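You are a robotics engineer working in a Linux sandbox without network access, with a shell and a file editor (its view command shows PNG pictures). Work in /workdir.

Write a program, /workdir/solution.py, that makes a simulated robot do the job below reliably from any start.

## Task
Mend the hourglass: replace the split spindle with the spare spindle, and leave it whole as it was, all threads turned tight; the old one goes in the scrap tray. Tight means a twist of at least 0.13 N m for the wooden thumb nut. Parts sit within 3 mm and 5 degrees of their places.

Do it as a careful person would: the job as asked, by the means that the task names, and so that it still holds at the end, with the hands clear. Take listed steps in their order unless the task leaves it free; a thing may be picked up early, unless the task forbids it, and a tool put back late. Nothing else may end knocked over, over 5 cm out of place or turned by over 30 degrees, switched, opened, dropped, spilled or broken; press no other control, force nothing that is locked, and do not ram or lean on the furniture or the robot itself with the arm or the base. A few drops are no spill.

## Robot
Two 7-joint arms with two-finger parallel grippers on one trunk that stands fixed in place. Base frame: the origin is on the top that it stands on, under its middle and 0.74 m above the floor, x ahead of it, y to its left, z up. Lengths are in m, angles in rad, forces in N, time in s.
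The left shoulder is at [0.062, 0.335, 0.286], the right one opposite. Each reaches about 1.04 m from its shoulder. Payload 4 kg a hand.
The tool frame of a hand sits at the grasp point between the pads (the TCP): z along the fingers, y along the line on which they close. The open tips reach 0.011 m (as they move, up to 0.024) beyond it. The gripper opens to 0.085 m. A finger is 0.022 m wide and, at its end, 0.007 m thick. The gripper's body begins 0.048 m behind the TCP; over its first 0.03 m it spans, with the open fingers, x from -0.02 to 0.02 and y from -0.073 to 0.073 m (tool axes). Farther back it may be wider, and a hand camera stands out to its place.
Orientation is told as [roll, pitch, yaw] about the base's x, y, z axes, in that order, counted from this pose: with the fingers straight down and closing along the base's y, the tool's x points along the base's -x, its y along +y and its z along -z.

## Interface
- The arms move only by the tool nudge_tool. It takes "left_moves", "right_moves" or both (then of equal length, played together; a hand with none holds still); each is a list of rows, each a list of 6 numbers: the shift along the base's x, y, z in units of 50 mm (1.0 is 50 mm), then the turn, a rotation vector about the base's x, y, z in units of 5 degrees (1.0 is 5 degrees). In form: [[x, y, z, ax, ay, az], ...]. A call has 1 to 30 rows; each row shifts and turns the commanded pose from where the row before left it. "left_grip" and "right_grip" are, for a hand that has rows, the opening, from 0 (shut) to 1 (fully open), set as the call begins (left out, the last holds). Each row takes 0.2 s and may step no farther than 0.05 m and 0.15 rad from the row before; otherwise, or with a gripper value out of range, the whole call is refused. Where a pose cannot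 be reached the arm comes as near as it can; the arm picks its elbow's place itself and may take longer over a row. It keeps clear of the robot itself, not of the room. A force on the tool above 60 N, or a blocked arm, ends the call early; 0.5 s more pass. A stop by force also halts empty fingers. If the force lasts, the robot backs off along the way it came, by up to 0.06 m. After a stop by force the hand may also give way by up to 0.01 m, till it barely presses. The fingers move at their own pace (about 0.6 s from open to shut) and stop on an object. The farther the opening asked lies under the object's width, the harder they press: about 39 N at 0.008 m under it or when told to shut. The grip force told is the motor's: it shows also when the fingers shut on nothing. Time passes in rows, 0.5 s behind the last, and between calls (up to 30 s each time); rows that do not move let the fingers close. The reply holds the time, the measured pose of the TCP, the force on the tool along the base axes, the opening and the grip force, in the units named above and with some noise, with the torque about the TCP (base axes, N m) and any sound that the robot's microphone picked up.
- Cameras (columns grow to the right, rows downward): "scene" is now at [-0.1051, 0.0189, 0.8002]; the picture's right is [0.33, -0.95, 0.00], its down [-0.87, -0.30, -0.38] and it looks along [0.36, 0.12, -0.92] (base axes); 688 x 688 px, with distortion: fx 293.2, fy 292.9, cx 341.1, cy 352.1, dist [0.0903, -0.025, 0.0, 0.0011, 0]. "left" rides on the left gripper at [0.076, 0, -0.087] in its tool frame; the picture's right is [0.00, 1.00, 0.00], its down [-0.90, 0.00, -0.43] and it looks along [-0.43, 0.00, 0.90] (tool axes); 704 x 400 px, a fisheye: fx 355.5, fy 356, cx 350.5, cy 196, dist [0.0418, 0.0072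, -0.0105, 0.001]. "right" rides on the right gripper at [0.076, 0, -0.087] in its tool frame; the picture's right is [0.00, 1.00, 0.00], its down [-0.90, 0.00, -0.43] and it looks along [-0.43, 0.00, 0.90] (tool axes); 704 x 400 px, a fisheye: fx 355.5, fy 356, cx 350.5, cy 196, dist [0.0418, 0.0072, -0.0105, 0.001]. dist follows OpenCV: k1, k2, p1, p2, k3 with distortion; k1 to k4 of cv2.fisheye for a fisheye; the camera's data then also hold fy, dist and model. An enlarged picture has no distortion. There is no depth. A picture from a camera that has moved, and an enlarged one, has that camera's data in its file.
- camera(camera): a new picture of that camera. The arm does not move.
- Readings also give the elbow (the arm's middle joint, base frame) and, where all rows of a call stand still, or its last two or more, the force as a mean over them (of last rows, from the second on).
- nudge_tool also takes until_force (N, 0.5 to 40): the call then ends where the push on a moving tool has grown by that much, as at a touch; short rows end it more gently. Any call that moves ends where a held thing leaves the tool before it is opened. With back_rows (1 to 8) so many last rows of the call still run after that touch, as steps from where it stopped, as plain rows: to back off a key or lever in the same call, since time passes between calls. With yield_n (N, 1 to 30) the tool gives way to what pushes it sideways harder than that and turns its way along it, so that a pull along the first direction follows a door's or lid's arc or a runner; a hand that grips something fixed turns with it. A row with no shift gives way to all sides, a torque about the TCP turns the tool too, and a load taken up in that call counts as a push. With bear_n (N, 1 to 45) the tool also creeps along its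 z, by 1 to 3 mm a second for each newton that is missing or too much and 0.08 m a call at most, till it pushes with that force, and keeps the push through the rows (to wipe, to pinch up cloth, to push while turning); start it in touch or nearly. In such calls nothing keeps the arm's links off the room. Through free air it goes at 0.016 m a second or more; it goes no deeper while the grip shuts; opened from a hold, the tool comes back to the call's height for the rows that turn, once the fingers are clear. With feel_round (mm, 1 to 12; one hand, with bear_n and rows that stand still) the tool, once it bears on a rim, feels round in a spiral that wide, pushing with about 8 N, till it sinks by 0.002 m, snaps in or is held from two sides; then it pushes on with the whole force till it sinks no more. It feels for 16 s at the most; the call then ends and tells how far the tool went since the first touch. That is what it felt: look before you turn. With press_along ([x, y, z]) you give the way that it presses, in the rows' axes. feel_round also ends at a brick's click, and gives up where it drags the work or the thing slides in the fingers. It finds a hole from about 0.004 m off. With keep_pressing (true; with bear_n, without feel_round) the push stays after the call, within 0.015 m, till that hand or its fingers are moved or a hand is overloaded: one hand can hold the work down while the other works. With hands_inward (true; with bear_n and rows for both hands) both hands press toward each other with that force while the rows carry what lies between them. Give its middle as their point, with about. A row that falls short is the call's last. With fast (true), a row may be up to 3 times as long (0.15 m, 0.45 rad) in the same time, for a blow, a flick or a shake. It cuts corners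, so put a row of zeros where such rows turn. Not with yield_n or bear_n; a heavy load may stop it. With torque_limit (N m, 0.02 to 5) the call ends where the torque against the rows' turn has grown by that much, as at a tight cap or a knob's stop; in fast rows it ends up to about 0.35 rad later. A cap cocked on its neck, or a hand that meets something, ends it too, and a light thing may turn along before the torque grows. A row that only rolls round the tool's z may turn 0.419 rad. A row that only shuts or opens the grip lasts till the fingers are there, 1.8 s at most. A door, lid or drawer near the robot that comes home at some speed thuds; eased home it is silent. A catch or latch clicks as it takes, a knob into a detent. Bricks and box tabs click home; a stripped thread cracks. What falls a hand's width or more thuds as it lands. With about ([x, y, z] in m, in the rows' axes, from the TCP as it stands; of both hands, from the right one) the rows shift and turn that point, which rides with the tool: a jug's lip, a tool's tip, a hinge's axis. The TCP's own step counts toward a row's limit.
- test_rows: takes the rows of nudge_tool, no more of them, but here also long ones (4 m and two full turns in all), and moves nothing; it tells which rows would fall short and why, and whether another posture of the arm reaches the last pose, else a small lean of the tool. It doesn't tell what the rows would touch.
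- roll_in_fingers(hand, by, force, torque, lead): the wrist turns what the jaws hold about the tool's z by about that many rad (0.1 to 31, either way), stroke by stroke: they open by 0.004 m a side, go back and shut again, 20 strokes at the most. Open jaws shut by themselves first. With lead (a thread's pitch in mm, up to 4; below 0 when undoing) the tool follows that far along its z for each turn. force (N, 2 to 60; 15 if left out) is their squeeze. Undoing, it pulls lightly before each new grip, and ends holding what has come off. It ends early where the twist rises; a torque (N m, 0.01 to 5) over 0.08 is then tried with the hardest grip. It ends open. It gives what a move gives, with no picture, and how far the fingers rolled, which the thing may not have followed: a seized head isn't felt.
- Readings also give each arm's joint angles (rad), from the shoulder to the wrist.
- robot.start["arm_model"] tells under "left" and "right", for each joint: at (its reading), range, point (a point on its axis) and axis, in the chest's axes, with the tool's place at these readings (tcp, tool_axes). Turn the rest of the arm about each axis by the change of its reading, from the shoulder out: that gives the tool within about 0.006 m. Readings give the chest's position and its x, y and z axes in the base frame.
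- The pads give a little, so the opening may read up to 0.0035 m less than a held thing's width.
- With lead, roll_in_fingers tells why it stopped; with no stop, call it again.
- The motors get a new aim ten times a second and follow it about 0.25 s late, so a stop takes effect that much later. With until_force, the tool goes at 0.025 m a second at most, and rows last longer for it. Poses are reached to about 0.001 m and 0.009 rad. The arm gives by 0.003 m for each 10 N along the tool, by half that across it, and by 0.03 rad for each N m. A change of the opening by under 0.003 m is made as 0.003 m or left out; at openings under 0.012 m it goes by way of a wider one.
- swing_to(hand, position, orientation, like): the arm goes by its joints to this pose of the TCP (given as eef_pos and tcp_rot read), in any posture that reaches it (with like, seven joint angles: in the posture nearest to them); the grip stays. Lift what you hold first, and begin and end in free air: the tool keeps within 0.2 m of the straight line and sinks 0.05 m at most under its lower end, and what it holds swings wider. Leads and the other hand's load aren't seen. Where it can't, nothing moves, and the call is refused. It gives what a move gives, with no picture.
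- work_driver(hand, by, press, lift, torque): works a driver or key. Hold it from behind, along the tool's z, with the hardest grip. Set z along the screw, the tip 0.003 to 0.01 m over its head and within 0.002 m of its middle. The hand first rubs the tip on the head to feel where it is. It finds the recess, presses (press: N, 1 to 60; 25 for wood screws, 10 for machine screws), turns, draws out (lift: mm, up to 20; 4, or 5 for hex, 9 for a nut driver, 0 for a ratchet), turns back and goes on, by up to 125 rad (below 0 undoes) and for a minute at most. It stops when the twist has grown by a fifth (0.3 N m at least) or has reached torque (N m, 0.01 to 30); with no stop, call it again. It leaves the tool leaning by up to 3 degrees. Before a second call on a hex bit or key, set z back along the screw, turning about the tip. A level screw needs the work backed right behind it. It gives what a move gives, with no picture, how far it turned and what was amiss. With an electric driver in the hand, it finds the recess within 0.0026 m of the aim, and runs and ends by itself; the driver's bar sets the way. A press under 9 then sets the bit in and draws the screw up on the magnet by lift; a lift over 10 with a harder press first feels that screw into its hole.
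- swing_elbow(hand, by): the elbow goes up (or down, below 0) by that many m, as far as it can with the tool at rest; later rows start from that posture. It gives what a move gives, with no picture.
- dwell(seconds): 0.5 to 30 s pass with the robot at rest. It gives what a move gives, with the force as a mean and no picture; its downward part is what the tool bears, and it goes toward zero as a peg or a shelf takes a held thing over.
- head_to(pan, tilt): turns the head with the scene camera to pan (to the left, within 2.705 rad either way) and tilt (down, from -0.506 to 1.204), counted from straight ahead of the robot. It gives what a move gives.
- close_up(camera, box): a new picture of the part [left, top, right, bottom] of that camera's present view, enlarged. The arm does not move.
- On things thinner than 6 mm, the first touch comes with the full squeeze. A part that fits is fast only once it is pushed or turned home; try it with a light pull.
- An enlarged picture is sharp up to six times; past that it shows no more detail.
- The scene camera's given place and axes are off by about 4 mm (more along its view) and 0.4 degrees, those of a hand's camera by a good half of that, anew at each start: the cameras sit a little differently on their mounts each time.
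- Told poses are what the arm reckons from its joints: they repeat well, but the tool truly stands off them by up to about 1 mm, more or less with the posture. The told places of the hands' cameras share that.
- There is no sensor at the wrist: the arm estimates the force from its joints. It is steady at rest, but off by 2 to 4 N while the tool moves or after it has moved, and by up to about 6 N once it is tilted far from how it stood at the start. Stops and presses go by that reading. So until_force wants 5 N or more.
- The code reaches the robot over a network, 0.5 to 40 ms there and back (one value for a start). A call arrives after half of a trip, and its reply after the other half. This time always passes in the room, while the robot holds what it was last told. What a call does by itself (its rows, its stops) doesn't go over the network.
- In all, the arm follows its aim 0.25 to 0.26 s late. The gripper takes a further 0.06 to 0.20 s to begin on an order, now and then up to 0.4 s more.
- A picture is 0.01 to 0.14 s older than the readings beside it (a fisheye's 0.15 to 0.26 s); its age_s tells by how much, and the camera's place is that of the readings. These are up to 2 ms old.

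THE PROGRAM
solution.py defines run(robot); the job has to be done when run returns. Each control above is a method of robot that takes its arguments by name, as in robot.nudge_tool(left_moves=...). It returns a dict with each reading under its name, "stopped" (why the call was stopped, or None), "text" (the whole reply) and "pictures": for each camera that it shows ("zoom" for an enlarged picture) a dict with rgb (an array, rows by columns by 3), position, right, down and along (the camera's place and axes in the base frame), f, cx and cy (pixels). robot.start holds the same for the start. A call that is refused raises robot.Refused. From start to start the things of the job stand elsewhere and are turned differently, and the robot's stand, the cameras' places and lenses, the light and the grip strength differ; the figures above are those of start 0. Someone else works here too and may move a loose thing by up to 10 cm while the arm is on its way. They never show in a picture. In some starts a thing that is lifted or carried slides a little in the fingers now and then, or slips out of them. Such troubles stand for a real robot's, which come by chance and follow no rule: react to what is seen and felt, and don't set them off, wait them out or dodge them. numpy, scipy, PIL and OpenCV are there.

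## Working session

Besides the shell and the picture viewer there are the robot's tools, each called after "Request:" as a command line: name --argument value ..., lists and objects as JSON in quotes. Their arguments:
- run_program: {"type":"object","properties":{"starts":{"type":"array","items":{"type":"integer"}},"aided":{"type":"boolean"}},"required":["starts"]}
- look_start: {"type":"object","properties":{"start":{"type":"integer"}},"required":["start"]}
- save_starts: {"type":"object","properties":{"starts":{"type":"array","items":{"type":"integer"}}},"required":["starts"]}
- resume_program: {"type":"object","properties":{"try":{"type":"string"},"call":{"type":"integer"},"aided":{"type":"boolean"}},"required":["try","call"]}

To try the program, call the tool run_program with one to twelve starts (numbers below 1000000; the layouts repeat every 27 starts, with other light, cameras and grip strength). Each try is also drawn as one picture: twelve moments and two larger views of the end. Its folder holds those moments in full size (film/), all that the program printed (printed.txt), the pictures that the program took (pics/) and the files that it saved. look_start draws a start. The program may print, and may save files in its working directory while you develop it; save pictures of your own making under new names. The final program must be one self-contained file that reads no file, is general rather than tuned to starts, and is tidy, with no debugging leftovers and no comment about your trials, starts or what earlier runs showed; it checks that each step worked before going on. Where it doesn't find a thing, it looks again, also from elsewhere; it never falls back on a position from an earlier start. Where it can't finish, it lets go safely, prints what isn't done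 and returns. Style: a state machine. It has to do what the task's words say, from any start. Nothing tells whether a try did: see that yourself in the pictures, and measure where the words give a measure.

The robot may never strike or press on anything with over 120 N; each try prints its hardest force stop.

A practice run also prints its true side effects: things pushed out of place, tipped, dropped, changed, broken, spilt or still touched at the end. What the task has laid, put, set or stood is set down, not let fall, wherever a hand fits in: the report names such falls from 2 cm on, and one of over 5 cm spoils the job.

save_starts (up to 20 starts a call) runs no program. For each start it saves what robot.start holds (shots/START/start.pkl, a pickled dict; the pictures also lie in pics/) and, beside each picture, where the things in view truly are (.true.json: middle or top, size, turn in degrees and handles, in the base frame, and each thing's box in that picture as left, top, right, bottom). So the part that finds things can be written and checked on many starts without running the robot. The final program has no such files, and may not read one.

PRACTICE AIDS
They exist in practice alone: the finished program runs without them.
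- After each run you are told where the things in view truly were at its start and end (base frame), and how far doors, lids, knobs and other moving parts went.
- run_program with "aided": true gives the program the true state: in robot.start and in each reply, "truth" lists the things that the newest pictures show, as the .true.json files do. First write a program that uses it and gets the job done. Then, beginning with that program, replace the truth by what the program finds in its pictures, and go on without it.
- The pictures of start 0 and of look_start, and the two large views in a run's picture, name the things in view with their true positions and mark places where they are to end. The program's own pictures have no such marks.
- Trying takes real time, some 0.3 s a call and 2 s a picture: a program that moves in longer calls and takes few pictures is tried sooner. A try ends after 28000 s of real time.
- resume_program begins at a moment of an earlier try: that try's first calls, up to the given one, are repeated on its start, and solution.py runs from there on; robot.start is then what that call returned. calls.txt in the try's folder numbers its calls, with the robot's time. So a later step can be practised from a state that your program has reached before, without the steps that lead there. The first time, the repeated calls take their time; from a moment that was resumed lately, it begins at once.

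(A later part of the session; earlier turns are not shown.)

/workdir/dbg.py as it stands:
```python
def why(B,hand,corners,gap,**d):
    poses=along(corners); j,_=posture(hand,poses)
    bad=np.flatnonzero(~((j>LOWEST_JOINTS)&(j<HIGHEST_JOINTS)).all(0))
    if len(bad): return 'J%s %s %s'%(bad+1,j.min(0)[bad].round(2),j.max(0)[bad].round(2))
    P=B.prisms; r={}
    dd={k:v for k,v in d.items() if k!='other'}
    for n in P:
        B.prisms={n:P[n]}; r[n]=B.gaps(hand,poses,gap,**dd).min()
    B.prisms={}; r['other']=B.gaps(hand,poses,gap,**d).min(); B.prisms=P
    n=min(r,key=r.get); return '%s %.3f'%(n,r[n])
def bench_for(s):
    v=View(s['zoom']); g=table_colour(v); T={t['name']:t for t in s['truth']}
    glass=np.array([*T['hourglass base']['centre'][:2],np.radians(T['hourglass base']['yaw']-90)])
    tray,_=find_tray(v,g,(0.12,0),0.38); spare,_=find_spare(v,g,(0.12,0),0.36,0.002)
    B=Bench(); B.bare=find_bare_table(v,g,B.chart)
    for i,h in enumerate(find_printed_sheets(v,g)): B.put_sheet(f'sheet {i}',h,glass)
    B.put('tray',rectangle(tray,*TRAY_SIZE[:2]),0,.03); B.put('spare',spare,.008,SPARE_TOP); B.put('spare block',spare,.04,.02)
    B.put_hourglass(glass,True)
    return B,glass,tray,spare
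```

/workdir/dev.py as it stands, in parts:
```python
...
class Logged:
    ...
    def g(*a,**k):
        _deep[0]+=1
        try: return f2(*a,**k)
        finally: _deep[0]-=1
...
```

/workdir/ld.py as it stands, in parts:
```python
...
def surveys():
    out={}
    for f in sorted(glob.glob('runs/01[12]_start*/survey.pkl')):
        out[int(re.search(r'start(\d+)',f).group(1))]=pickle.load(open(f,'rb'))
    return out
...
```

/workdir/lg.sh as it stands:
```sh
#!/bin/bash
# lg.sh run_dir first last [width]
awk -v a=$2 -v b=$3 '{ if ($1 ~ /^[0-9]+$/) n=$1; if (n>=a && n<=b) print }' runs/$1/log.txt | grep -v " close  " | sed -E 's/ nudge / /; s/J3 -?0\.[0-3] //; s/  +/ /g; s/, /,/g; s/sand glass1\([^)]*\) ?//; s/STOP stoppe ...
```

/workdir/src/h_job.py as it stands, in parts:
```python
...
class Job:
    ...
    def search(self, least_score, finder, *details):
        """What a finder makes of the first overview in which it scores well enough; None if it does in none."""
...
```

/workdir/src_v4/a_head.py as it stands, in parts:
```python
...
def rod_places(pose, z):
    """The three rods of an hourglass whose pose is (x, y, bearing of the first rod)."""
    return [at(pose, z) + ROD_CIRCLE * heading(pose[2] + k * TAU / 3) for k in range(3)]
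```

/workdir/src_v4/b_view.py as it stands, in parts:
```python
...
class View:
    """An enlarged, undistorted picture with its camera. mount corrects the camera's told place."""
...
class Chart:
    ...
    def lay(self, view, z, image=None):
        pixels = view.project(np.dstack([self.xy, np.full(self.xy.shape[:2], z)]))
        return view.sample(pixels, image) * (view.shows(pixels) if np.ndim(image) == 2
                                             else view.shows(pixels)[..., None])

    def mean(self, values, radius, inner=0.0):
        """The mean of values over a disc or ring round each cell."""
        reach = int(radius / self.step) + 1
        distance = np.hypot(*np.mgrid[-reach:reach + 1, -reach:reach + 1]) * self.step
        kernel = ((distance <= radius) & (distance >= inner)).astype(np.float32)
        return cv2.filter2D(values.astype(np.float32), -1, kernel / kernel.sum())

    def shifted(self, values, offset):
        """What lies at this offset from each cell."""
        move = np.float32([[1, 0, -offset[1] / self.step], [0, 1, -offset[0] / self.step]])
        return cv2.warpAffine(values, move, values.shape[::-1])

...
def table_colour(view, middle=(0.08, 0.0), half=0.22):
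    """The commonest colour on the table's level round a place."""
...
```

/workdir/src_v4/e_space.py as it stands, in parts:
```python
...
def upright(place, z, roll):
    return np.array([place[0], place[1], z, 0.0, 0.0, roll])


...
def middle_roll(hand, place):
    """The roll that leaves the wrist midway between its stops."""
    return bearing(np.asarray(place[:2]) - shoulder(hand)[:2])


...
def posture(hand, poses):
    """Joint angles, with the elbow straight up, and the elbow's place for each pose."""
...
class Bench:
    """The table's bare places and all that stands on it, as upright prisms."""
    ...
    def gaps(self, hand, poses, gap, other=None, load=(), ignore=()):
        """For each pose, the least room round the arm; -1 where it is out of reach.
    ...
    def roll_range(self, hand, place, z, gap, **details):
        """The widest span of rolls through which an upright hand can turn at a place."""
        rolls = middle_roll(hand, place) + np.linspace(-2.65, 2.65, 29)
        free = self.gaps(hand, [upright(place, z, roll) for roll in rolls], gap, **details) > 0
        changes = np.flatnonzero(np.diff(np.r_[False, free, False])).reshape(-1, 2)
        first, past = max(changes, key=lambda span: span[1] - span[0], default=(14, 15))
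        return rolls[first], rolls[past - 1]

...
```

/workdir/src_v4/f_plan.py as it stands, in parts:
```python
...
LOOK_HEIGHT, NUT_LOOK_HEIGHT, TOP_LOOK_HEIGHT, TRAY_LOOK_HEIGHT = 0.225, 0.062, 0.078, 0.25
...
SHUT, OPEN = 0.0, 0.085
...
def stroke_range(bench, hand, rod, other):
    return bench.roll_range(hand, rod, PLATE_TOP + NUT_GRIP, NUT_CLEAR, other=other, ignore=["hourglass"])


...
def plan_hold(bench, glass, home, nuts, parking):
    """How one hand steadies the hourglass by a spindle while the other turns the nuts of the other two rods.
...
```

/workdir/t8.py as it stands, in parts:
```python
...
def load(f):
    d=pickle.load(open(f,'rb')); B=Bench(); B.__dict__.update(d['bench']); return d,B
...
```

View /workdir/pics/a.png

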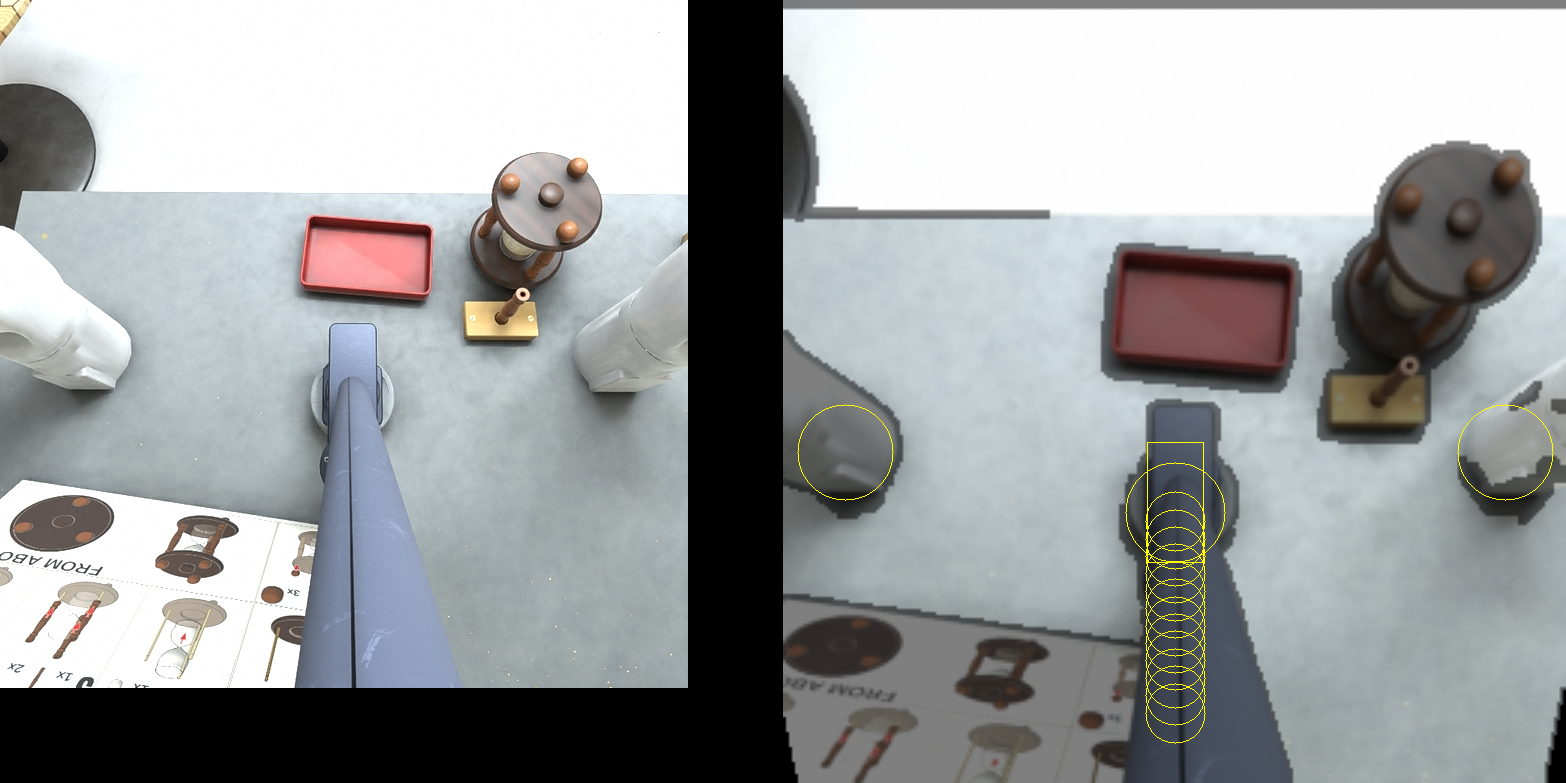

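```bash
cd /workdir; export OMP_NUM_THREADS=1; cat > scenes.py <<'E'
import glob,pickle,re,cv2,os
from ld import surveys
def scenes():
    if os.path.exists('/tmp/scenes.pkl'): return pickle.load(open('/tmp/scenes.pkl','rb'))
    out={k:dict(pic=s['zoom'],truth=s['truth']) for k,s in surveys().items()}
    for f in sorted(glob.glob('runs/0[1-9][0-9]_start*/shot00[3-9].pkl')):
        k=int(re.search(r'start(\d+)',f).group(1))
        if k in out: continue
        s=pickle.load(open(f,'rb'))
        if s['cam']!='scene': continue
        s['pic']['rgb']=cv2.imdecode(s['pic']['png'],1); out[k]=s
    pickle.dump(out,open('/tmp/scenes.pkl','wb')); return out
E
cat > t21.py <<'E'
from t8 import *
from scenes import scenes
S=scenes(); print(len(S)); ims=[]
for k in sorted(S,key=lambda k:(k%27,k)):
    v=View(S[k]['pic']); g=table_colour(v); c=Bench().chart
    level=np.log(c.lay(v,0.0)+6)
    rise=c.shifted(level,(0.006,0))-c.shifted(level,(-0.006,0))
    best=[]
    for sl in np.arange(-0.1,0.101,0.01):
        M=np.float32([[1,0,0],[-sl,1,sl*130]])
        r=np.linalg.norm(np.median(cv2.warpAffine(rise,M,rise.shape[1::-1])[:,20:-20],axis=1),axis=1)/3**.5
        best.append(r)
    best=np.array(best); x=c.xy[:,0,0]; best[:,(x<0.1)|(x>0.49)]=0
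    a,i=np.unravel_index(best.argmax(),best.shape); b2=best.copy(); b2[:,max(i-14,0):]=0
    T={t['name']:t for t in S[k]['truth'] or []}
    far=max([t.get('centre',t.get('top'))[0] for n,t in T.items() if 'leaflet' not in n] or [0])
    print(k%27,k,'grey',g.round(),'edge x %.3f slope %.2f resp %.3f  before %.3f  farthing %.3f sat %.2f'%(x[i],-0.1+a*.01,best[a,i],b2.max(),far,(S[k]['pic']['rgb'].min(2)>250).mean()))
E
python3 t21.py
```

```text
54Traceback (most recent call last):
  File "/workdir/t21.py", line 7, in <module>
    rise=c.shifted(level,(0.006,0))-c.shifted(level,(-0.006,0))
         ~~~~~~~~~^^^^^^^^^^^^^^^^^
  File "<string>", line 114, in shifted
cv2.error: OpenCV(4.12.0) :-1: error: (-5:Bad argument) in function 'warpAffine'
> Overload resolution failed:
>  - Can't parse 'dsize'. Expected sequence length 2, got 3
>  - Can't parse 'dsize'. Expected sequence length 2, got 3
```

```bash
cd /workdir; export OMP_NUM_THREADS=1; sed -i 's/values.shape\[::-1\])/values.shape[1::-1])/' src/b_view.py; python3 t21.py
```

```text
54
0 0 grey [125. 142. 149.] edge x 0.279 slope 0.00 resp 0.294  before 0.039  farthing 0.262 sat 0.00
0 54 grey [132. 132. 128.] edge x 0.288 slope 0.00 resp 0.285  before 0.039  farthing 0.262 sat 0.00
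1 28 grey [121. 127. 124.] edge x 0.141 slope 0.02 resp 0.029  before 0.000  farthing 0.202 sat 0.00
1 109 grey [107. 112. 112.] edge x 0.300 slope -0.09 resp 0.023  before 0.022  farthing 0.202 sat 0.00
2 29 grey [134. 135. 131.] edge x 0.396 slope -0.01 resp 0.286  before 0.038  farthing 0.222 sat 0.00
3 3 grey [133. 141. 142.] edge x 0.294 slope -0.10 resp 0.408  before 0.029  farthing 0.218 sat 0.01
3 57 grey [137. 132. 125.] edge x 0.303 slope -0.10 resp 0.320  before 0.029  farthing 0.218 sat 0.00
3 84 grey [143. 159. 168.] edge x 0.303 slope -0.10 resp 0.354  before 0.025  farthing 0.218 sat 0.03
4 31 grey [127. 123. 118.] edge x 0.264 slope -0.04 resp 0.323  before 0.023  farthing 0.188 sat 0.00
4 58 grey [137. 135. 127.] edge x 0.258 slope -0.06 resp 0.387  before 0.021  farthing 0.188 sat 0.00
4 85 grey [120. 121. 116.] edge x 0.276 slope -0.03 resp 0.380  before 0.031  farthing 0.188 sat 0.00
4 112 grey [131. 133. 130.] edge x 0.270 slope -0.02 resp 0.519  before 0.025  farthing 0.188 sat 0.00
5 32 grey [116. 118. 119.] edge x 0.336 slope 0.00 resp 0.286  before 0.034  farthing 0.304 sat 0.00
6 33 grey [125. 130. 127.] edge x 0.297 slope 0.01 resp 0.282  before 0.060  farthing 0.238 sat 0.00
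6 60 grey [155. 162. 166.] edge x 0.297 slope 0.00 resp 0.271  before 0.059  farthing 0.238 sat 0.16
6 87 grey [141. 135. 127.] edge x 0.282 slope 0.01 resp 0.305  before 0.049  farthing 0.238 sat 0.00
6 114 grey [187. 198. 202.] edge x 0.294 slope 0.00 resp 0.131  before 0.047  farthing 0.238 sat 0.33
7 34 grey [123. 133. 142.] edge x 0.129 slope 0.03 resp 0.026  before 0.000  farthing 0.213 sat 0.00
8 35 grey [110. 115. 117.] edge x 0.255 slope -0.10 resp 0.254  before 0.051  farthing 0.166 sat 0.00
9 9 grey [123. 128. 129.] edge x 0.384 slope 0.10 resp 0.053  before 0.027  farthing 0.226 sat 0.00
10 37 grey [121. 118. 116.] edge x 0.357 slope -0.10 resp 0.086  before 0.018  farthing 0.220 sat 0.00
11 11 grey [123. 131. 138.] edge x 0.288 slope 0.00 resp 0.313  before 0.055  farthing 0.231 sat 0.00
12 39 grey [117. 114. 109.] edge x 0.108 slope -0.08 resp 0.030  before 0.000  farthing 0.185 sat 0.00
12 66 grey [109. 120. 126.] edge x 0.102 slope -0.08 resp 0.031  before 0.000  farthing 0.185 sat 0.00
12 93 grey [126. 128. 130.] edge x 0.102 slope -0.05 resp 0.035  before 0.000  farthing 0.185 sat 0.00
13 13 grey [121. 124. 125.] edge x 0.393 slope 0.00 resp 0.327  before 0.040  farthing 0.307 sat 0.00
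14 14 grey [128. 131. 134.] edge x 0.333 slope 0.10 resp 0.699  before 0.032  farthing 0.193 sat 0.00
15 15 grey [145. 140. 138.] edge x 0.321 slope 0.10 resp 0.584  before 0.035  farthing 0.203 sat 0.00
16 16 grey [144. 146. 149.] edge x 0.297 slope 0.00 resp 0.278  before 0.043  farthing 0.240 sat 0.00
16 97 grey [117. 119. 115.] edge x 0.294 slope 0.00 resp 0.279  before 0.045  farthing 0.240 sat 0.00
17 44 grey [109. 118. 127.] edge x 0.156 slope -0.10 resp 0.025  before 0.019  farthing 0.185 sat 0.00
18 45 grey [138. 137. 130.] edge x 0.342 slope 0.00 resp 0.326  before 0.027  farthing 0.257 sat 0.00
18 72 grey [136. 139. 142.] edge x 0.345 slope 0.00 resp 0.304  before 0.023  farthing 0.257 sat 0.00
18 99 grey [146. 148. 151.] edge x 0.351 slope 0.00 resp 0.301  before 0.029  farthing 0.257 sat 0.00
18 126 grey [129. 131. 128.] edge x 0.342 slope 0.00 resp 0.316  before 0.025  farthing 0.257 sat 0.00
19 46 grey [117. 124. 125.] edge x 0.243 slope 0.00 resp 0.288  before 0.035  farthing 0.219 sat 0.00
19 127 grey [141. 146. 140.] edge x 0.237 slope 0.00 resp 0.289  before 0.035  farthing 0.219 sat 0.00
20 20 grey [123. 130. 131.] edge x 0.312 slope -0.10 resp 0.691  before 0.021  farthing 0.181 sat 0.00
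20 74 grey [116. 117. 120.] edge x 0.306 slope -0.09 resp 0.711  before 0.031  farthing 0.181 sat 0.00
20 101 grey [112. 126. 136.] edge x 0.309 slope -0.08 resp 0.698  before 0.027  farthing 0.181 sat 0.00
21 21 grey [121. 122. 119.] edge x 0.306 slope -0.09 resp 0.695  before 0.032  farthing 0.163 sat 0.00
21 102 grey [133. 131. 130.] edge x 0.303 slope -0.09 resp 0.703  before 0.031  farthing 0.163 sat 0.00
22 76 grey [139. 144. 140.] edge x 0.339 slope 0.01 resp 0.270  before 0.047  farthing 0.279 sat 0.00
22 103 grey [125. 125. 125.] edge x 0.339 slope 0.01 resp 0.293  before 0.041  farthing 0.279 sat 0.00
23 23 grey [126. 129. 134.] edge x 0.351 slope 0.00 resp 0.311  before 0.034  farthing 0.185 sat 0.00
23 77 grey [136. 136. 135.] edge x 0.345 slope 0.00 resp 0.311  before 0.040  farthing 0.185 sat 0.00
23 104 grey [157. 160. 157.] edge x 0.345 slope 0.00 resp 0.314  before 0.033  farthing 0.185 sat 0.11
23 131 grey [144. 151. 155.] edge x 0.339 slope 0.00 resp 0.285  before 0.032  farthing 0.185 sat 0.00
24 78 grey [117. 128. 134.] edge x 0.126 slope 0.01 resp 0.034  before 0.000  farthing 0.162 sat 0.00
24 105 grey [147. 155. 160.] edge x 0.141 slope 0.04 resp 0.037  before 0.000  farthing 0.162 sat 0.06
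25 79 grey [127. 125. 120.] edge x 0.369 slope -0.10 resp 0.681  before 0.032  farthing 0.202 sat 0.00
26 26 grey [106. 112. 115.] edge x 0.237 slope 0.01 resp 0.289  before 0.040  farthing 0.196 sat 0.00
26 80 grey [ 97. 101. 103.] edge x 0.237 slope 0.02 resp 0.287  before 0.039  farthing 0.196 sat 0.00
26 107 grey [158. 158. 154.] edge x 0.243 slope 0.00 resp 0.268  before 0.034  farthing 0.196 sat 0.07
```

```bash
cd /workdir; ./lg.sh 020_start114 220 242 200; ./lg.sh 020_start114 270 290 200
```

```text
220 l n30 [215.4,-171.5,193.5] r[-44.8] F[-1.1,-0.7,-3.1] Tz0.03 g34.0/0
221 l n30 [216.0,-171.2,193.5] r[-100.9] F[2.4,-1.1,-2.5] Tz0.09 g20.9/41 J3 1.2 | nut2(216,-172,178 y131 t0)
222 l n8 [215.1,-171.3,207.2] r[-101.1] F[0.8,0.7,-2.9] Tz-0.04 g20.9/41 J3 1.2 uf=12 | nut2(215,-172,191 y131 t0)
223 l n16 [341.4,-174.0,41.8] r[-97.4] F[0.8,-0.9,-1.7] Tz-0.03 g20.9/41 J3 1.0 | nut2(342,-175,26 y134 t0)
224 l n25 [341.3,-174.5,17.5] r[-97.4] F[-0.3,0.8,-0.1] Tz0.09 g20.9/41 J3 1.0 uf=5 | nut2(342,-176,2 y134 t0)
!! unscrew no ground is felt under the part
== recover 224 t710
225 l n1 [341.3,-174.6,17.8] r[-97.4] F[-0.2,0.8,0.0] Tz0.05 g20.9/41 J3 1.0
226 l n6 [341.8,-174.8,42.6] r[-97.4] F[0.7,0.0,-1.3] Tz-0.04 g20.9/41 J3 1.0 | nut2(342,-176,27 y134 t0)
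227 l n25 [342.2,-174.0,17.4] r[-97.4] F[-0.1,-0.9,-1.2] Tz0.06 g20.9/41 J3 1.0 uf=5 | nut2(342,-175,2 y134 t0)
!! recover no ground is felt under the part
== recover 227 t718
228 l n1 [342.1,-174.2,17.8] r[-97.4] F[-0.1,-0.9,-1.2] Tz0.06 g20.9/41 J3 1.0
229 l n6 [341.0,-174.0,42.2] r[-97.4] F[0.3,-3.3,-1.0] Tz0.09 g20.9/41 J3 1.0 | nut2(342,-175,26 y134 t0)
230 l n25 [341.9,-174.5,17.2] r[-97.4] F[1.2,-0.9,-0.6] Tz0.02 g20.9/41 J3 1.0 uf=5 | nut2(342,-176,2 y135 t0)
!! recover no ground is felt under the part
== recover 230 t726
231 l n1 [341.9,-174.5,17.4] r[-97.4] F[1.3,-0.9,-0.6] Tz0.02 g20.9/41 J3 1.0
232 l n6 [341.2,-173.7,42.9] r[-97.4] F[1.2,-0.8,-2.2] Tz-0.05 g20.9/41 J3 1.0 | nut2(342,-175,27 y134 t0)
233 l n25 [341.3,-174.3,17.3] r[-97.4] F[-0.8,-0.3,-0.8] Tz0.06 g20.9/40 J3 1.0 uf=5 | nut2(342,-175,2 y135 t0)
!! recover no ground is felt under the part
== recover 233 t734
234 l n1 [341.3,-174.2,17.5] r[-97.4] F[-0.9,-0.2,-1.0] Tz0.05 g20.9/40 J3 1.0
235 l n6 [341.5,-174.2,42.1] r[-97.4] F[0.8,0.0,-3.5] Tz0.05 g20.9/41 J3 1.0 | nut2(342,-176,26 y135 t0)
236 l n25 [341.9,-174.4,18.0] r[-97.4] F[2.0,-1.3,-0.8] Tz0.05 g20.9/41 J3 1.0 uf=5 | top1(206,-218,163 y-74 t0) nut2(342,-175,2 y135 t0)
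!! recover no ground is felt under the part
== recover 236 t742
237 l n1 [341.9,-174.3,17.9] r[-97.4] F[1.9,-1.3,-0.8] Tz0.06 g20.9/41 J3 1.0
238 l n6 [342.0,-174.8,42.3] r[-97.4] F[2.6,-0.4,-2.0] Tz-0.05 g20.9/41 J3 1.0 | nut2(342,-176,27 y135 t0) split1(161,-232,87 y-74 t0)
239 l n25 [342.3,-174.2,20.8] r[-97.4] F[-2.4,0.9,1.9] Tz0.02 g20.9/40 J3 1.0 uf=5 STOP23 force | nut2(342,-175,5 y135 t0)
240 l n2 [342.3,-174.2,20.8] r[-97.4] F[-2.4,0.8,1.9] Tz0.04 g34.7/0 J3 1.0 ['heard: thud,thud'] | nut2(392,-117,-718 y133 t39)
241 l n12 [341.6,-173.8,350.1] r[-97.5] F[-0.3,0.2,-1.2] Tz0.1 g34.7/0 J3 1.1 | cherry1(240,-251,87 y-76 t0) nut2(525,21,-729 y48 t124)
== let_go 241 t754
242 swing l n0 [330.2,400.1,449.7] r[91.3] F[2.3,-2.8,-0.7] Tz0.02 g34.7/0
270 l n4 [205.6,-216.7,224.8] r[105.0] F[0.2,-1.5,-1.9] Tz0.0 g40.3/0
271 l n5 [205.5,-216.9,193.2] r[105.0] F[0.7,1.2,0.4] Tz0.06 g40.3/0
272 l n2 [205.6,-217.2,188.4] r[105.0] F[0.6,-1.1,-0.1] Tz0.02 g40.3/0
 > line_up miss [ 0. -0.52] tip [0 0 0] aim off [ 0. -0.5 -0.1]
273 l n2 [205.6,-217.1,188.3] r[105.0] F[0.6,-1.2,-0.2] Tz0.02 g26.5/41
274 l n16 [205.6,-217.0,218.4] r[105.0] F[1.8,0.3,-2.8] Tz0.08 g26.5/41 uf=12 | top1(206,-218,193 y-74 t0)
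275 l n18 [390.3,-66.8,57.1] r[109.2] F[-0.7,-0.6,-0.6] Tz0.07 g26.5/41 | top1(391,-68,31 y-69 t0)
276 l n25 [390.0,-66.3,32.3] r[109.3] F[-0.1,-0.6,-2.9] Tz0.08 g26.5/41 uf=5 | top1(391,-67,6 y-69 t0)
!! lift_top no ground is felt under the part
== give_up 276 t854
== recover 276 t854
277 l n1 [389.9,-66.2,32.1] r[109.3] F[-0.1,-0.8,-2.9] Tz0.1 g26.5/41
278 l n6 [390.3,-66.2,56.9] r[109.3] F[1.2,0.7,-3.3] Tz0.01 g26.5/41 | top1(391,-67,31 y-69 t0)
279 l n25 [390.0,-66.0,33.1] r[109.3] F[0.4,-3.4,-0.4] Tz0.07 g26.5/41 uf=5 STOP25 force | top1(391,-67,7 y-69 t0)
280 l n2 [390.1,-66.0,33.1] r[109.3] F[0.4,-3.3,0.6] Tz0.03 g40.9/0 ['heard: thud,thud'] | top1(391,-67,-718 y-68 t0)
281 l n12 [390.2,-66.1,350.5] r[109.2] F[-0.1,-0.8,0.3] Tz-0.06 g40.9/0 | top1(391,-67,-724 y-68 t0)
282 r n1 [330.2,-400.0,450.1] r[-91.0] F[-0.7,1.4,1.7] Tz0.03 g28.4/0
283 swing l n0 [329.4,400.2,450.5] r[91.4] F[1.7,-1.6,-2.3] Tz0.06 g40.9/0
```

```bash
cd /workdir; grep -n '^==\|^!!' runs/020_start126/log.txt | cut -c1-200; grep -n '^==\|^!!' runs/020_start97/log.txt | cut -c1-200
```

```text
1:== survey 0 t0
10:== calibrate 5 t18
49:== steady 35 t86
74:== steady 52 t112
88:== unscrew 62 t136
134:== unscrew 101 t288
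173:== let_go 134 t440
180:== steady 140 t467
206:== steady 158 t500
216:!! steady the left hand does not reach its place
217:== recover 167 t520
222:== survey 171 t526
224:!! survey Traceback (most recent call last):
249:== recover 172 t526
252:== survey 174 t527
254:!! survey Traceback (most recent call last):
279:== recover 175 t527
282:== survey 177 t529
284:!! survey Traceback (most recent call last):
309:== recover 178 t529
312:== survey 180 t530
314:!! survey Traceback (most recent call last):
339:== recover 181 t530
342:== survey 183 t532
344:!! survey the right arm was stopped (stopped (right hand): the arm was blocked (forearm on something outside); the commanded pose is now the measured one)
345:== recover 184 t542
348:== survey 186 t543
359:== steady 191 t555
368:!! steady the left hand does not reach its place
369:== give_up 199 t579
370:== recover 199 t579
1:== survey 0 t0
10:== calibrate 5 t7
49:== steady 35 t71
62:== unscrew 44 t100
101:== unscrew 77 t248
144:== let_go 114 t412
151:== steady 120 t435
164:== unscrew 129 t464
203:== let_go 162 t613
210:== lift_top 168 t633
228:== pull_split 181 t664
255:== scrap 198 t710
281:== fit_spare 218 t740
282:== survey 218 t740
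366:== fit_top 261 t848
367:== free_top 261 t848
390:== fit_top 276 t889
460:!! fit_top the top is not where it was
461:== recover 291 t914
465:== survey 294 t918
476:== fit_top 298 t928
486:!! fit_top Traceback (most recent call last):
513:== recover 304 t941
516:== survey 306 t942
527:== fit_top 310 t949
537:!! fit_top Traceback (most recent call last):
564:== recover 316 t962
567:== survey 318 t964
578:== fit_top 322 t971
588:!! fit_top Traceback (most recent call last):
615:== recover 328 t983
618:== survey 330 t985
629:== fit_top 334 t992
639:!! fit_top Traceback (most recent call last):
666:== recover 340 t1005
669:== survey 342 t1006
680:== fit_top 346 t1013
690:!! fit_top Traceback (most recent call last):
717:== recover 352 t1026
720:== survey 354 t1028
731:== fit_top 358 t1034
741:!! fit_top Traceback (most recent call last):
768:== give_up 364 t1047
769:== recover 364 t1047
```

```bash
cd /workdir; sed -n 180,228p runs/020_start126/log.txt | cut -c1-330; sed -n 340,385p runs/020_start126/log.txt | cut -c1-300
```

```text
== steady 140 t467
141 t477 swing r n0 [57.5, -150.2, 350.1] r[0.1, 0.1, -148.9] F[-0.9, 0.6, 0.6] Tz-0.07 g28.4/0 J3 -0.0   | pale segment1(187,-410,11 y173 t0)
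142 t480 nudge r n8 [57.4, -150.7, 224.5] r[0.2, 0.1, -149.4] F[-0.8, 1.2, 1.2] Tz0.08 g85.2/0 J3 -0.0   | 
143 t481 nudge r n1 [57.4, -150.8, 224.7] r[0.1, 0.1, -149.4] F[-0.8, 1.2, 1.2] Tz0.09 g85.2/0 J3 -0.0   | 
144 t481 close   | 
    ~ find_hourglass 0.65 [58.3, -147.2, 842.7]
    ~ match_outlines [0.48 0.96 0.81] 
  > see_hourglass  [57.9, -147.4, 821.9]
145 t482 nudge r n4 [57.5, -146.8, 224.7] r[0.1, 0.1, -149.4] F[-0.9, 1.0, 1.0] Tz0.06 g40.4/0 J3 -0.0   | 
146 t483 nudge r n2 [58.6, -147.9, 224.8] r[0.1, 0.1, -149.4] F[-1.0, 0.8, 0.9] Tz0.07 g40.4/0 J3 -0.0   | 
147 t485 nudge r n5 [58.5, -147.9, 193.8] r[0.1, 0.1, -149.4] F[-1.6, 0.9, 1.4] Tz0.15 g40.4/0 J3 -0.0   | 
148 t486 nudge r n2 [57.4, -147.1, 191.1] r[0.1, 0.1, -149.4] F[-1.0, 0.6, 1.3] Tz0.12 g40.4/0 J3 -0.0   | 
149 t486 nudge r n2 [58.3, -147.1, 189.9] r[0.1, 0.1, -149.4] F[-0.7, 0.5, 1.4] Tz0.12 g40.4/0 J3 -0.0   | 
150 t487 nudge r n2 [57.4, -147.2, 189.9] r[0.1, 0.1, -149.4] F[-0.9, 0.2, 1.4] Tz0.13 g40.4/0 J3 -0.0   | 
151 t488 nudge r n2 [57.8, -147.6, 188.5] r[0.1, 0.1, -149.4] F[-0.7, 0.1, 0.7] Tz0.1 g40.4/0 J3 -0.0   | 
  > line_up miss [-0.12 -0.2 ] tip [0 0 0] aim off [-0.1  0.2  0. ]
152 t490 nudge r n2 [57.9, -147.6, 188.6] r[0.1, 0.1, -149.4] F[-0.2, -0.3, 1.0] Tz0.1 g26.4/37 J3 -0.0   | 
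153 t494 nudge r n18 [56.2, -147.1, 188.0] r[0.1, -0.1, -29.1] F[-0.5, 0.6, 0.3] Tz-0.02 g26.0/36 J3 0.2   | base1(57,-148,86 y-106 t0) sand glass1(57,-148,87 y-106 t0) cherry1(68,-194,87 y-106 t0) cherry2(90,-115,87 y-107 t0) top1(56,-148,163 y-106 t0) nut2(90,-115,173 y-106 t0) split1(11,-135,87 y-106 t0)
154 t496 nudge r n2 [56.2, -146.7, 188.2] r[0.1, -0.1, -29.1] F[-0.8, 1.1, 0.4] Tz0.07 g40.0/0 J3 0.2   | base1(57,-149,86 y-106 t0) sand glass1(57,-149,87 y-106 t0) cherry2(90,-116,87 y-107 t0) top1(57,-149,163 y-106 t0) nut2(90,-116,173 y-106 t0) split1(11,-136,87 y-106 t0)
155 t497 nudge r n3 [56.4, -147.1, 224.9] r[0.2, -0.1, -29.1] F[-0.5, 0.9, 1.1] Tz0.1 g40.0/0 J3 0.2   | 
156 t499 nudge r n4 [56.4, -146.1, 224.8] r[0.2, -0.1, -29.1] F[-0.6, 0.5, 1.0] Tz0.12 g84.8/0 J3 0.2   | 
157 t500 nudge r n1 [56.4, -146.1, 224.8] r[0.2, -0.1, -29.1] F[-0.6, 0.4, 1.0] Tz0.12 g84.8/0 J3 0.2   | 
158 t500 close   | 
    ~ find_hourglass 0.58 [55.4, -146.8, 2881.4]
    ~ match_outlines [0.64 0.75 0.88] 
  > see_hourglass  [56.1, -147.3, 2860.0]
== steady 158 t500
159 t503 nudge r n6 [56.3, -147.1, 349.5] r[0.2, -0.1, -29.1] F[-0.2, 1.0, -0.2] Tz0.06 g84.8/0 J3 0.2   | 
160 t506 swing r n0 [-56.7, -159.1, 349.9] r[0.1, -44.1, 19.8] F[-0.4, 1.7, 0.8] Tz-0.24 g84.8/0 J3 -0.1   | 
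161 t508 nudge r n9 [-56.4, -159.7, 129.1] r[0.0, -44.1, 19.8] F[-1.7, 1.9, 1.0] Tz-0.19 g28.4/0 J3 -0.1   | 
162 t515 swing l n0 [56.3, -146.9, 349.4] r[-0.2, -0.1, 111.2] F[-0.5, -0.5, -0.7] Tz0.0 g34.8/0 J3 -0.1   | 
163 t517 nudge l n8 [56.1, -147.3, 276.2] r[-0.2, -0.1, 111.2] F[-0.8, -2.3, -1.6] Tz0.09 g85.2/0 J3 -0.0   | 
164 t518 nudge l n2 [56.2, -147.4, 276.6] r[-0.2, -0.1, 111.2] F[-0.7, -2.2, -1.6] Tz0.09 g85.2/0 J3 -0.0   | 
165 t519 nudge l n3 [56.2, -147.4, 276.5] r[-0.2, -0.1, 111.2] F[-0.8, -2.2, -1.5] Tz0.09 g85.2/0 J3 -0.0   | 
166 t520 nudge l n3 [56.2, -147.4, 276.5] r[-0.2, -0.1, 111.2] F[-0.8, -2.4, -1.7] Tz0.09 g85.2/0 J3 -0.0   | 
167 t520 nudge l n3 [56.2, -147.4, 276.5] r[-0.2, -0.1, 111.2] F[-0.9, -2.3, -1.5] Tz0.09 g85.2/0 J3 -0.0   | 
!! steady the left hand does not reach its place
== recover 167 t520
168 t521 nudge l n1 [56.2, -147.4, 276.5] r[-0.2, -0.1, 111.2] F[-0.7, -2.3, -1.5] Tz0.09 g85.2/0 J3 -0.0   | 
169 t523 nudge l n6 [55.6, -146.6, 401.4] r[-0.2, 0.0, 111.2] F[0.3, -1.5, -1.8] Tz0.04 g85.2/0 J3 -0.1   | 
170 t523 nudge r n1 [-56.4, -159.6, 129.4] r[0.0, -44.0, 19.7] F[-1.7, 1.8, 1.0] Tz-0.19 g28.4/0 J3 -0.1   | 
171 t526 nudge r n9 [-56.8, -158.7, 350.0] r[0.1, -44.0, 19.7] F[-0.7, 1.8, 1.3] Tz-0.28 g28.4/0 J3 -0.0   | 
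== survey 171 t526
171 swing_to REFUSED it found no way there; nothing moved
!! survey Traceback (most recent call last):
  File "solution.py", line 1946, in f
    try: return fn(self)
                ~~^^^^^^
  File "solution.py", line 1284, in survey
182 t531 nudge l n1 [55.7, -146.6, 401.2] r[-0.2, -0.1, 111.2] F[0.3, -1.3, -1.7] Tz0.04 g85.2/0 J3 -0.1   | 
183 t532 nudge r n1 [-56.8, -158.7, 349.8] r[0.1, -44.1, 19.8] F[-0.9, 2.0, 1.1] Tz-0.3 g28.4/0 J3 -0.0   | 
== survey 183 t532
184 t542 swing r n0 [-47.4, -160.3, 535.9] r[43.8, 23.4, -65.9] F[-2.0, 2.4, 0.3] Tz-0.2 g28.4/0 J3 -0.3 STOP stopped (right hand): the arm was blocked (forearm on something outside); the commanded pose is now the measured one ['the right forearm leant on something, up to 140 N', 'hardest press of b
!! survey the right arm was stopped (stopped (right hand): the arm was blocked (forearm on something outside); the commanded pose is now the measured one)
== recover 184 t542
185 t543 nudge l n1 [55.8, -146.5, 401.2] r[-0.2, -0.1, 111.3] F[0.2, -1.2, -1.6] Tz0.05 g85.2/0 J3 -0.1  ['hardest press of base, trunk or arm so far: 140 N', 'stops so far: 1'] | 
186 t543 nudge r n1 [-47.4, -160.3, 535.9] r[43.8, 23.4, -65.9] F[-2.0, 2.4, 0.3] Tz-0.19 g28.4/0 J3 -0.3  ['hardest press of base, trunk or arm so far: 140 N', 'stops so far: 1'] | 
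== survey 186 t543
187 t547 swing r n0 [330.0, -400.1, 449.4] r[-0.2, 0.2, -91.2] F[0.0, 0.2, 1.2] Tz0.1 g28.4/0 J3 0.1  ['hardest press of base, trunk or arm so far: 140 N', 'stops so far: 1'] | pale segment1(257,-410,11 y172 t0)
188 t554 swing l n0 [329.7, 399.9, 449.9] r[0.2, 0.1, 91.1] F[0.1, -1.6, -1.8] Tz0.07 g85.2/0 J3 0.1  ['hardest press of base, trunk or arm so far: 140 N', 'stops so far: 1'] | 
189 t555 head_  ['hardest press of base, trunk or arm so far: 140 N', 'stops so far: 1'] | 
190 t555 camer   | 
191 t555 close   | 
    ~ find_hourglass 0.33 [57.1, -147.8, 2860.0]
    ~ find_tray 0.99 [194.5, 46.0, 2565.6]
    ~ find_spare 0.63 [146.0, -134.0]
    ~ find_lying_nut 0.55 [138.7, -39.8]
    ~ find_lying_nut 0.43 [212.2, -63.9]
== steady 191 t555
192 t565 swing r n0 [-56.5, -158.4, 349.7] r[-0.1, -43.7, 20.0] F[-1.8, 2.4, 0.4] Tz-0.38 g28.4/0 J3 -0.1  ['hardest press of base, trunk or arm so far: 140 N', 'stops so far: 1'] | 
193 t568 nudge r n9 [-57.1, -158.7, 129.2] r[-0.2, -43.8, 20.0] F[-0.9, 1.7, 0.7] Tz-0.25 g28.4/0 J3 -0.1  ['hardest press of base, trunk or arm so far: 140 N', 'stops so far: 1'] | pale segment1(187,-410,11 y173 t0)
194 t574 swing l n0 [56.0, -147.5, 349.4] r[-0.3, -0.2, 111.1] F[0.5, -1.9, -1.7] Tz-0.08 g85.2/0 J3 -0.1  ['hardest press of base, trunk or arm so far: 140 N', 'stops so far: 1'] | 
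195 t576 nudge l n8 [56.1, -147.3, 276.3] r[-0.3, -0.2, 111.1] F[0.7, -1.9, -1.0] Tz0.0 g85.2/0 J3 -0.0  ['hardest press of base, trunk or arm so far: 140 N', 'stops so far: 1'] | 
196 t577 nudge l n2 [56.2, -147.4, 276.3] r[-0.3, -0.1, 111.1] F[0.6, -2.0, -0.8] Tz0.0 g85.2/0 J3 -0.0  ['hardest press of base, trunk or arm so far: 140 N', 'stops so far: 1'] | 
197 t578 nudge l n3 [56.2, -147.4, 276.3] r[-0.3, -0.1, 111.1] F[0.5, -2.1, -0.9] Tz0.0 g85.2/0 J3 -0.0  ['hardest press of base, trunk or arm so far: 140 N', 'stops so far: 1'] | 
198 t579 nudge l n3 [56.2, -147.4, 276.3] r[-0.3, -0.1, 111.1] F[0.6, -2.0, -0.9] Tz0.0 g85.2/0 J3 -0.0  ['hardest press of base, trunk or arm so far: 140 N', 'stops so far: 1'] | 
199 t579 nudge l n3 [56.2, -147.4, 276.3] r[-0.3, -0.1, 111.1] F[0.6, -2.0, -0.9] Tz0.0 g85.2/0 J3 -0.0  ['hardest press of base, trunk or arm so far: 140 N', 'stops so far: 1'] | 
!! steady the left hand does not reach its place
== give_up 199 t579
== recover 199 t579
200 t580 nudge l n1 [56.2, -147.4, 276.3] r[-0.3, -0.1, 111.1] F[0.6, -2.1, -0.9] Tz0.0 g85.2/0 J3 -0.0  ['hardest press of base, trunk or arm so far: 140 N', 'stops so far: 1'] | 
201 t582 nudge l n6 [55.9, -147.2, 401.6] r[-0.2, -0.1, 111.1] F[-0.2, -2.0, -2.0] Tz-0.14 g85.2/0 J3 -0.1  ['hardest press of base, trunk or arm so far: 140 N', 'stops so far: 1'] | 
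202 t582 nudge r n1 [-57.1, -158.6, 129.4] r[-0.2, -43.8, 19.9] F[-1.1, 1.5, 0.8] Tz-0.23 g28.4/0 J3 -0.1  ['hardest press of base, trunk or arm so far: 140 N', 'stops so far: 1'] | 
203 t585 nudge r n9 [-57.0, -159.2, 350.2] r[-0.1, -43.7, 19.9] F[-2.0, 1.2, 0.8] Tz-0.24 g28.4/0 J3 -0.0  ['hardest press of base, trunk or arm so far: 140 N', 'stops so far: 1'] | 
204 t592 swing l n0 [330.0, 399.8, 450.3] r[0.0, 0.1, 91.5] F[0.9, -1.7, -1.6] Tz-0.08 g85.2/0 J3 0.1  ['hardest press of base, trunk or arm so far: 140 N', 'stops so far: 1'] | 
205 t600 swing r n0 [330.5, -399.8, 450.3] r[0.2, 0.1, -91.2] F[-1.6, 1.1, 0.0] Tz0.07 g28.4/0 J3 0.0  ['hardest press of base, trunk or arm so far: 140 N', 'stops so far: 1'] | pale segment1(257,-410,11 y172 t0)
```

```bash
cd /workdir; export OMP_NUM_THREADS=1; cat dbg.py; cat > t22.py <<'E'
from t8 import *
d,B=load('runs/020_start126/ck158_STEADY.pkl'); J=d['job']; g=J['glass']; print(g,J['parked'])
p=plan_hold(B,g,J['home'][2],{1} if 1 not in J['parked'] else set(range(3))-set(J['parked']),True); print(p)
ready=p['path'][1]
print(B.roll_range('left',g,LOOK_HEIGHT,OPEN,other=ready,ignore=['hourglass']),middle_roll('left',g))
for z in (.35,.3,.276,.25,.225):
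    P=upright(g,z,middle_roll('left',g)); print(z,B.gaps('left',P,OPEN,other=ready,ignore=['hourglass']),B.gaps('left',P,OPEN,ignore=['hourglass']),why(B,'left',[P,P],OPEN,other=ready,ignore=['hourglass']))
for k in range(3): print(k,rod_places(g,0)[k],stroke_range(B,'left',rod_places(g,0)[k],p['path'][-1]))
print(posture('right',ready[None]))
E
python3 t22.py; grep -v '^ ' runs/020_start126/calls.txt | sed -n 158,168p | cut -c1-300
```

```text
def why(B,hand,corners,gap,**d):
    poses=along(corners); j,_=posture(hand,poses)
    bad=np.flatnonzero(~((j>LOWEST_JOINTS)&(j<HIGHEST_JOINTS)).all(0))
    if len(bad): return 'J%s %s %s'%(bad+1,j.min(0)[bad].round(2),j.max(0)[bad].round(2))
    P=B.prisms; r={}
    dd={k:v for k,v in d.items() if k!='other'}
    for n in P:
        B.prisms={n:P[n]}; r[n]=B.gaps(hand,poses,gap,**dd).min()
    B.prisms={}; r['other']=B.gaps(hand,poses,gap,**d).min(); B.prisms=P
    n=min(r,key=r.get); return '%s %.3f'%(n,r[n])
def bench_for(s):
    v=View(s['zoom']); g=table_colour(v); T={t['name']:t for t in s['truth']}
    glass=np.array([*T['hourglass base']['centre'][:2],np.radians(T['hourglass base']['yaw']-90)])
    tray,_=find_tray(v,g,(0.12,0),0.38); spare,_=find_spare(v,g,(0.12,0),0.36,0.002)
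    B=Bench(); B.bare=find_bare_table(v,g,B.chart)
    for i,h in enumerate(find_printed_sheets(v,g)): B.put_sheet(f'sheet {i}',h,glass)
    B.put('tray',rectangle(tray,*TRAY_SIZE[:2]),0,.03); B.put('spare',spare,.008,SPARE_TOP); B.put('spare block',spare,.04,.02)
    B.put_hourglass(glass,True)
    return B,glass,tray,spare
[ 0.05614528 -0.14732499  2.85998847] {0: array([ 0.13866783, -0.04279388]), 1: array([ 0.2121674 , -0.06693957])}
{'merit': np.float64(2.524062516271317), 'hand': 'right', 'rod': 0, 'path': [array([-0.05681248, -0.15876389,  0.35      ,  0.26095497, -0.72224776,
        3.48830701]), array([-0.05681248, -0.15876389,  0.12895049,  0.26095497, -0.72224776,
        3.48830701]), array([-0.01840293, -0.14488615,  0.10737029,  0.26095497, -0.72224776,
        3.48830701]), array([ 2.50338296e-03, -1.37332502e-01,  8.43514174e-02,  2.60954973e-01,
       -7.22247760e-01,  3.48830701e+00])], 'spin': 0.0, 'nuts': {2}}
(np.float64(-1.2003003879285792), np.float64(1.0711281834999922)) -1.5788718165000077
0.35 [0.01068713] [0.08131437] other 0.011
0.3 [-0.00499454] [0.0772574] other -0.005
0.276 [-0.00447512] [0.05726971] other -0.004
0.25 [-0.00858936] [0.0383454] other -0.009
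0.225 [-0.008221] [0.02525552] other -0.008
0 [ 0.01099657 -0.13426383  0.        ] (np.float64(-4.325957766425543), np.float64(0.9740422335744565))
1 [ 0.06740834 -0.1929555   0.        ] (np.float64(-0.6102024050280965), np.float64(1.0933690235433318))
2 [ 0.09003093 -0.11475564  0.        ] (np.float64(-4.153376340933409), np.float64(1.146623659066591))
(array([[2.84303792, 0.54940955, 0.        , 2.2209734 , 0.49273229,
        1.08260797, 0.2495972 ]]), array([[-0.15001443, -0.26536735,  0.64457212]]))
158 499.9 s close_up
159 502.8 s nudge_tool
160 505.8 s swing_to
161 508.1 s nudge_tool
162 515.1 s swing_to
163 517.2 s nudge_tool
164 518.1 s nudge_tool
165 518.9 s nudge_tool
166 519.6 s nudge_tool
167 520.3 s nudge_tool
168 521.0 s nudge_tool
```

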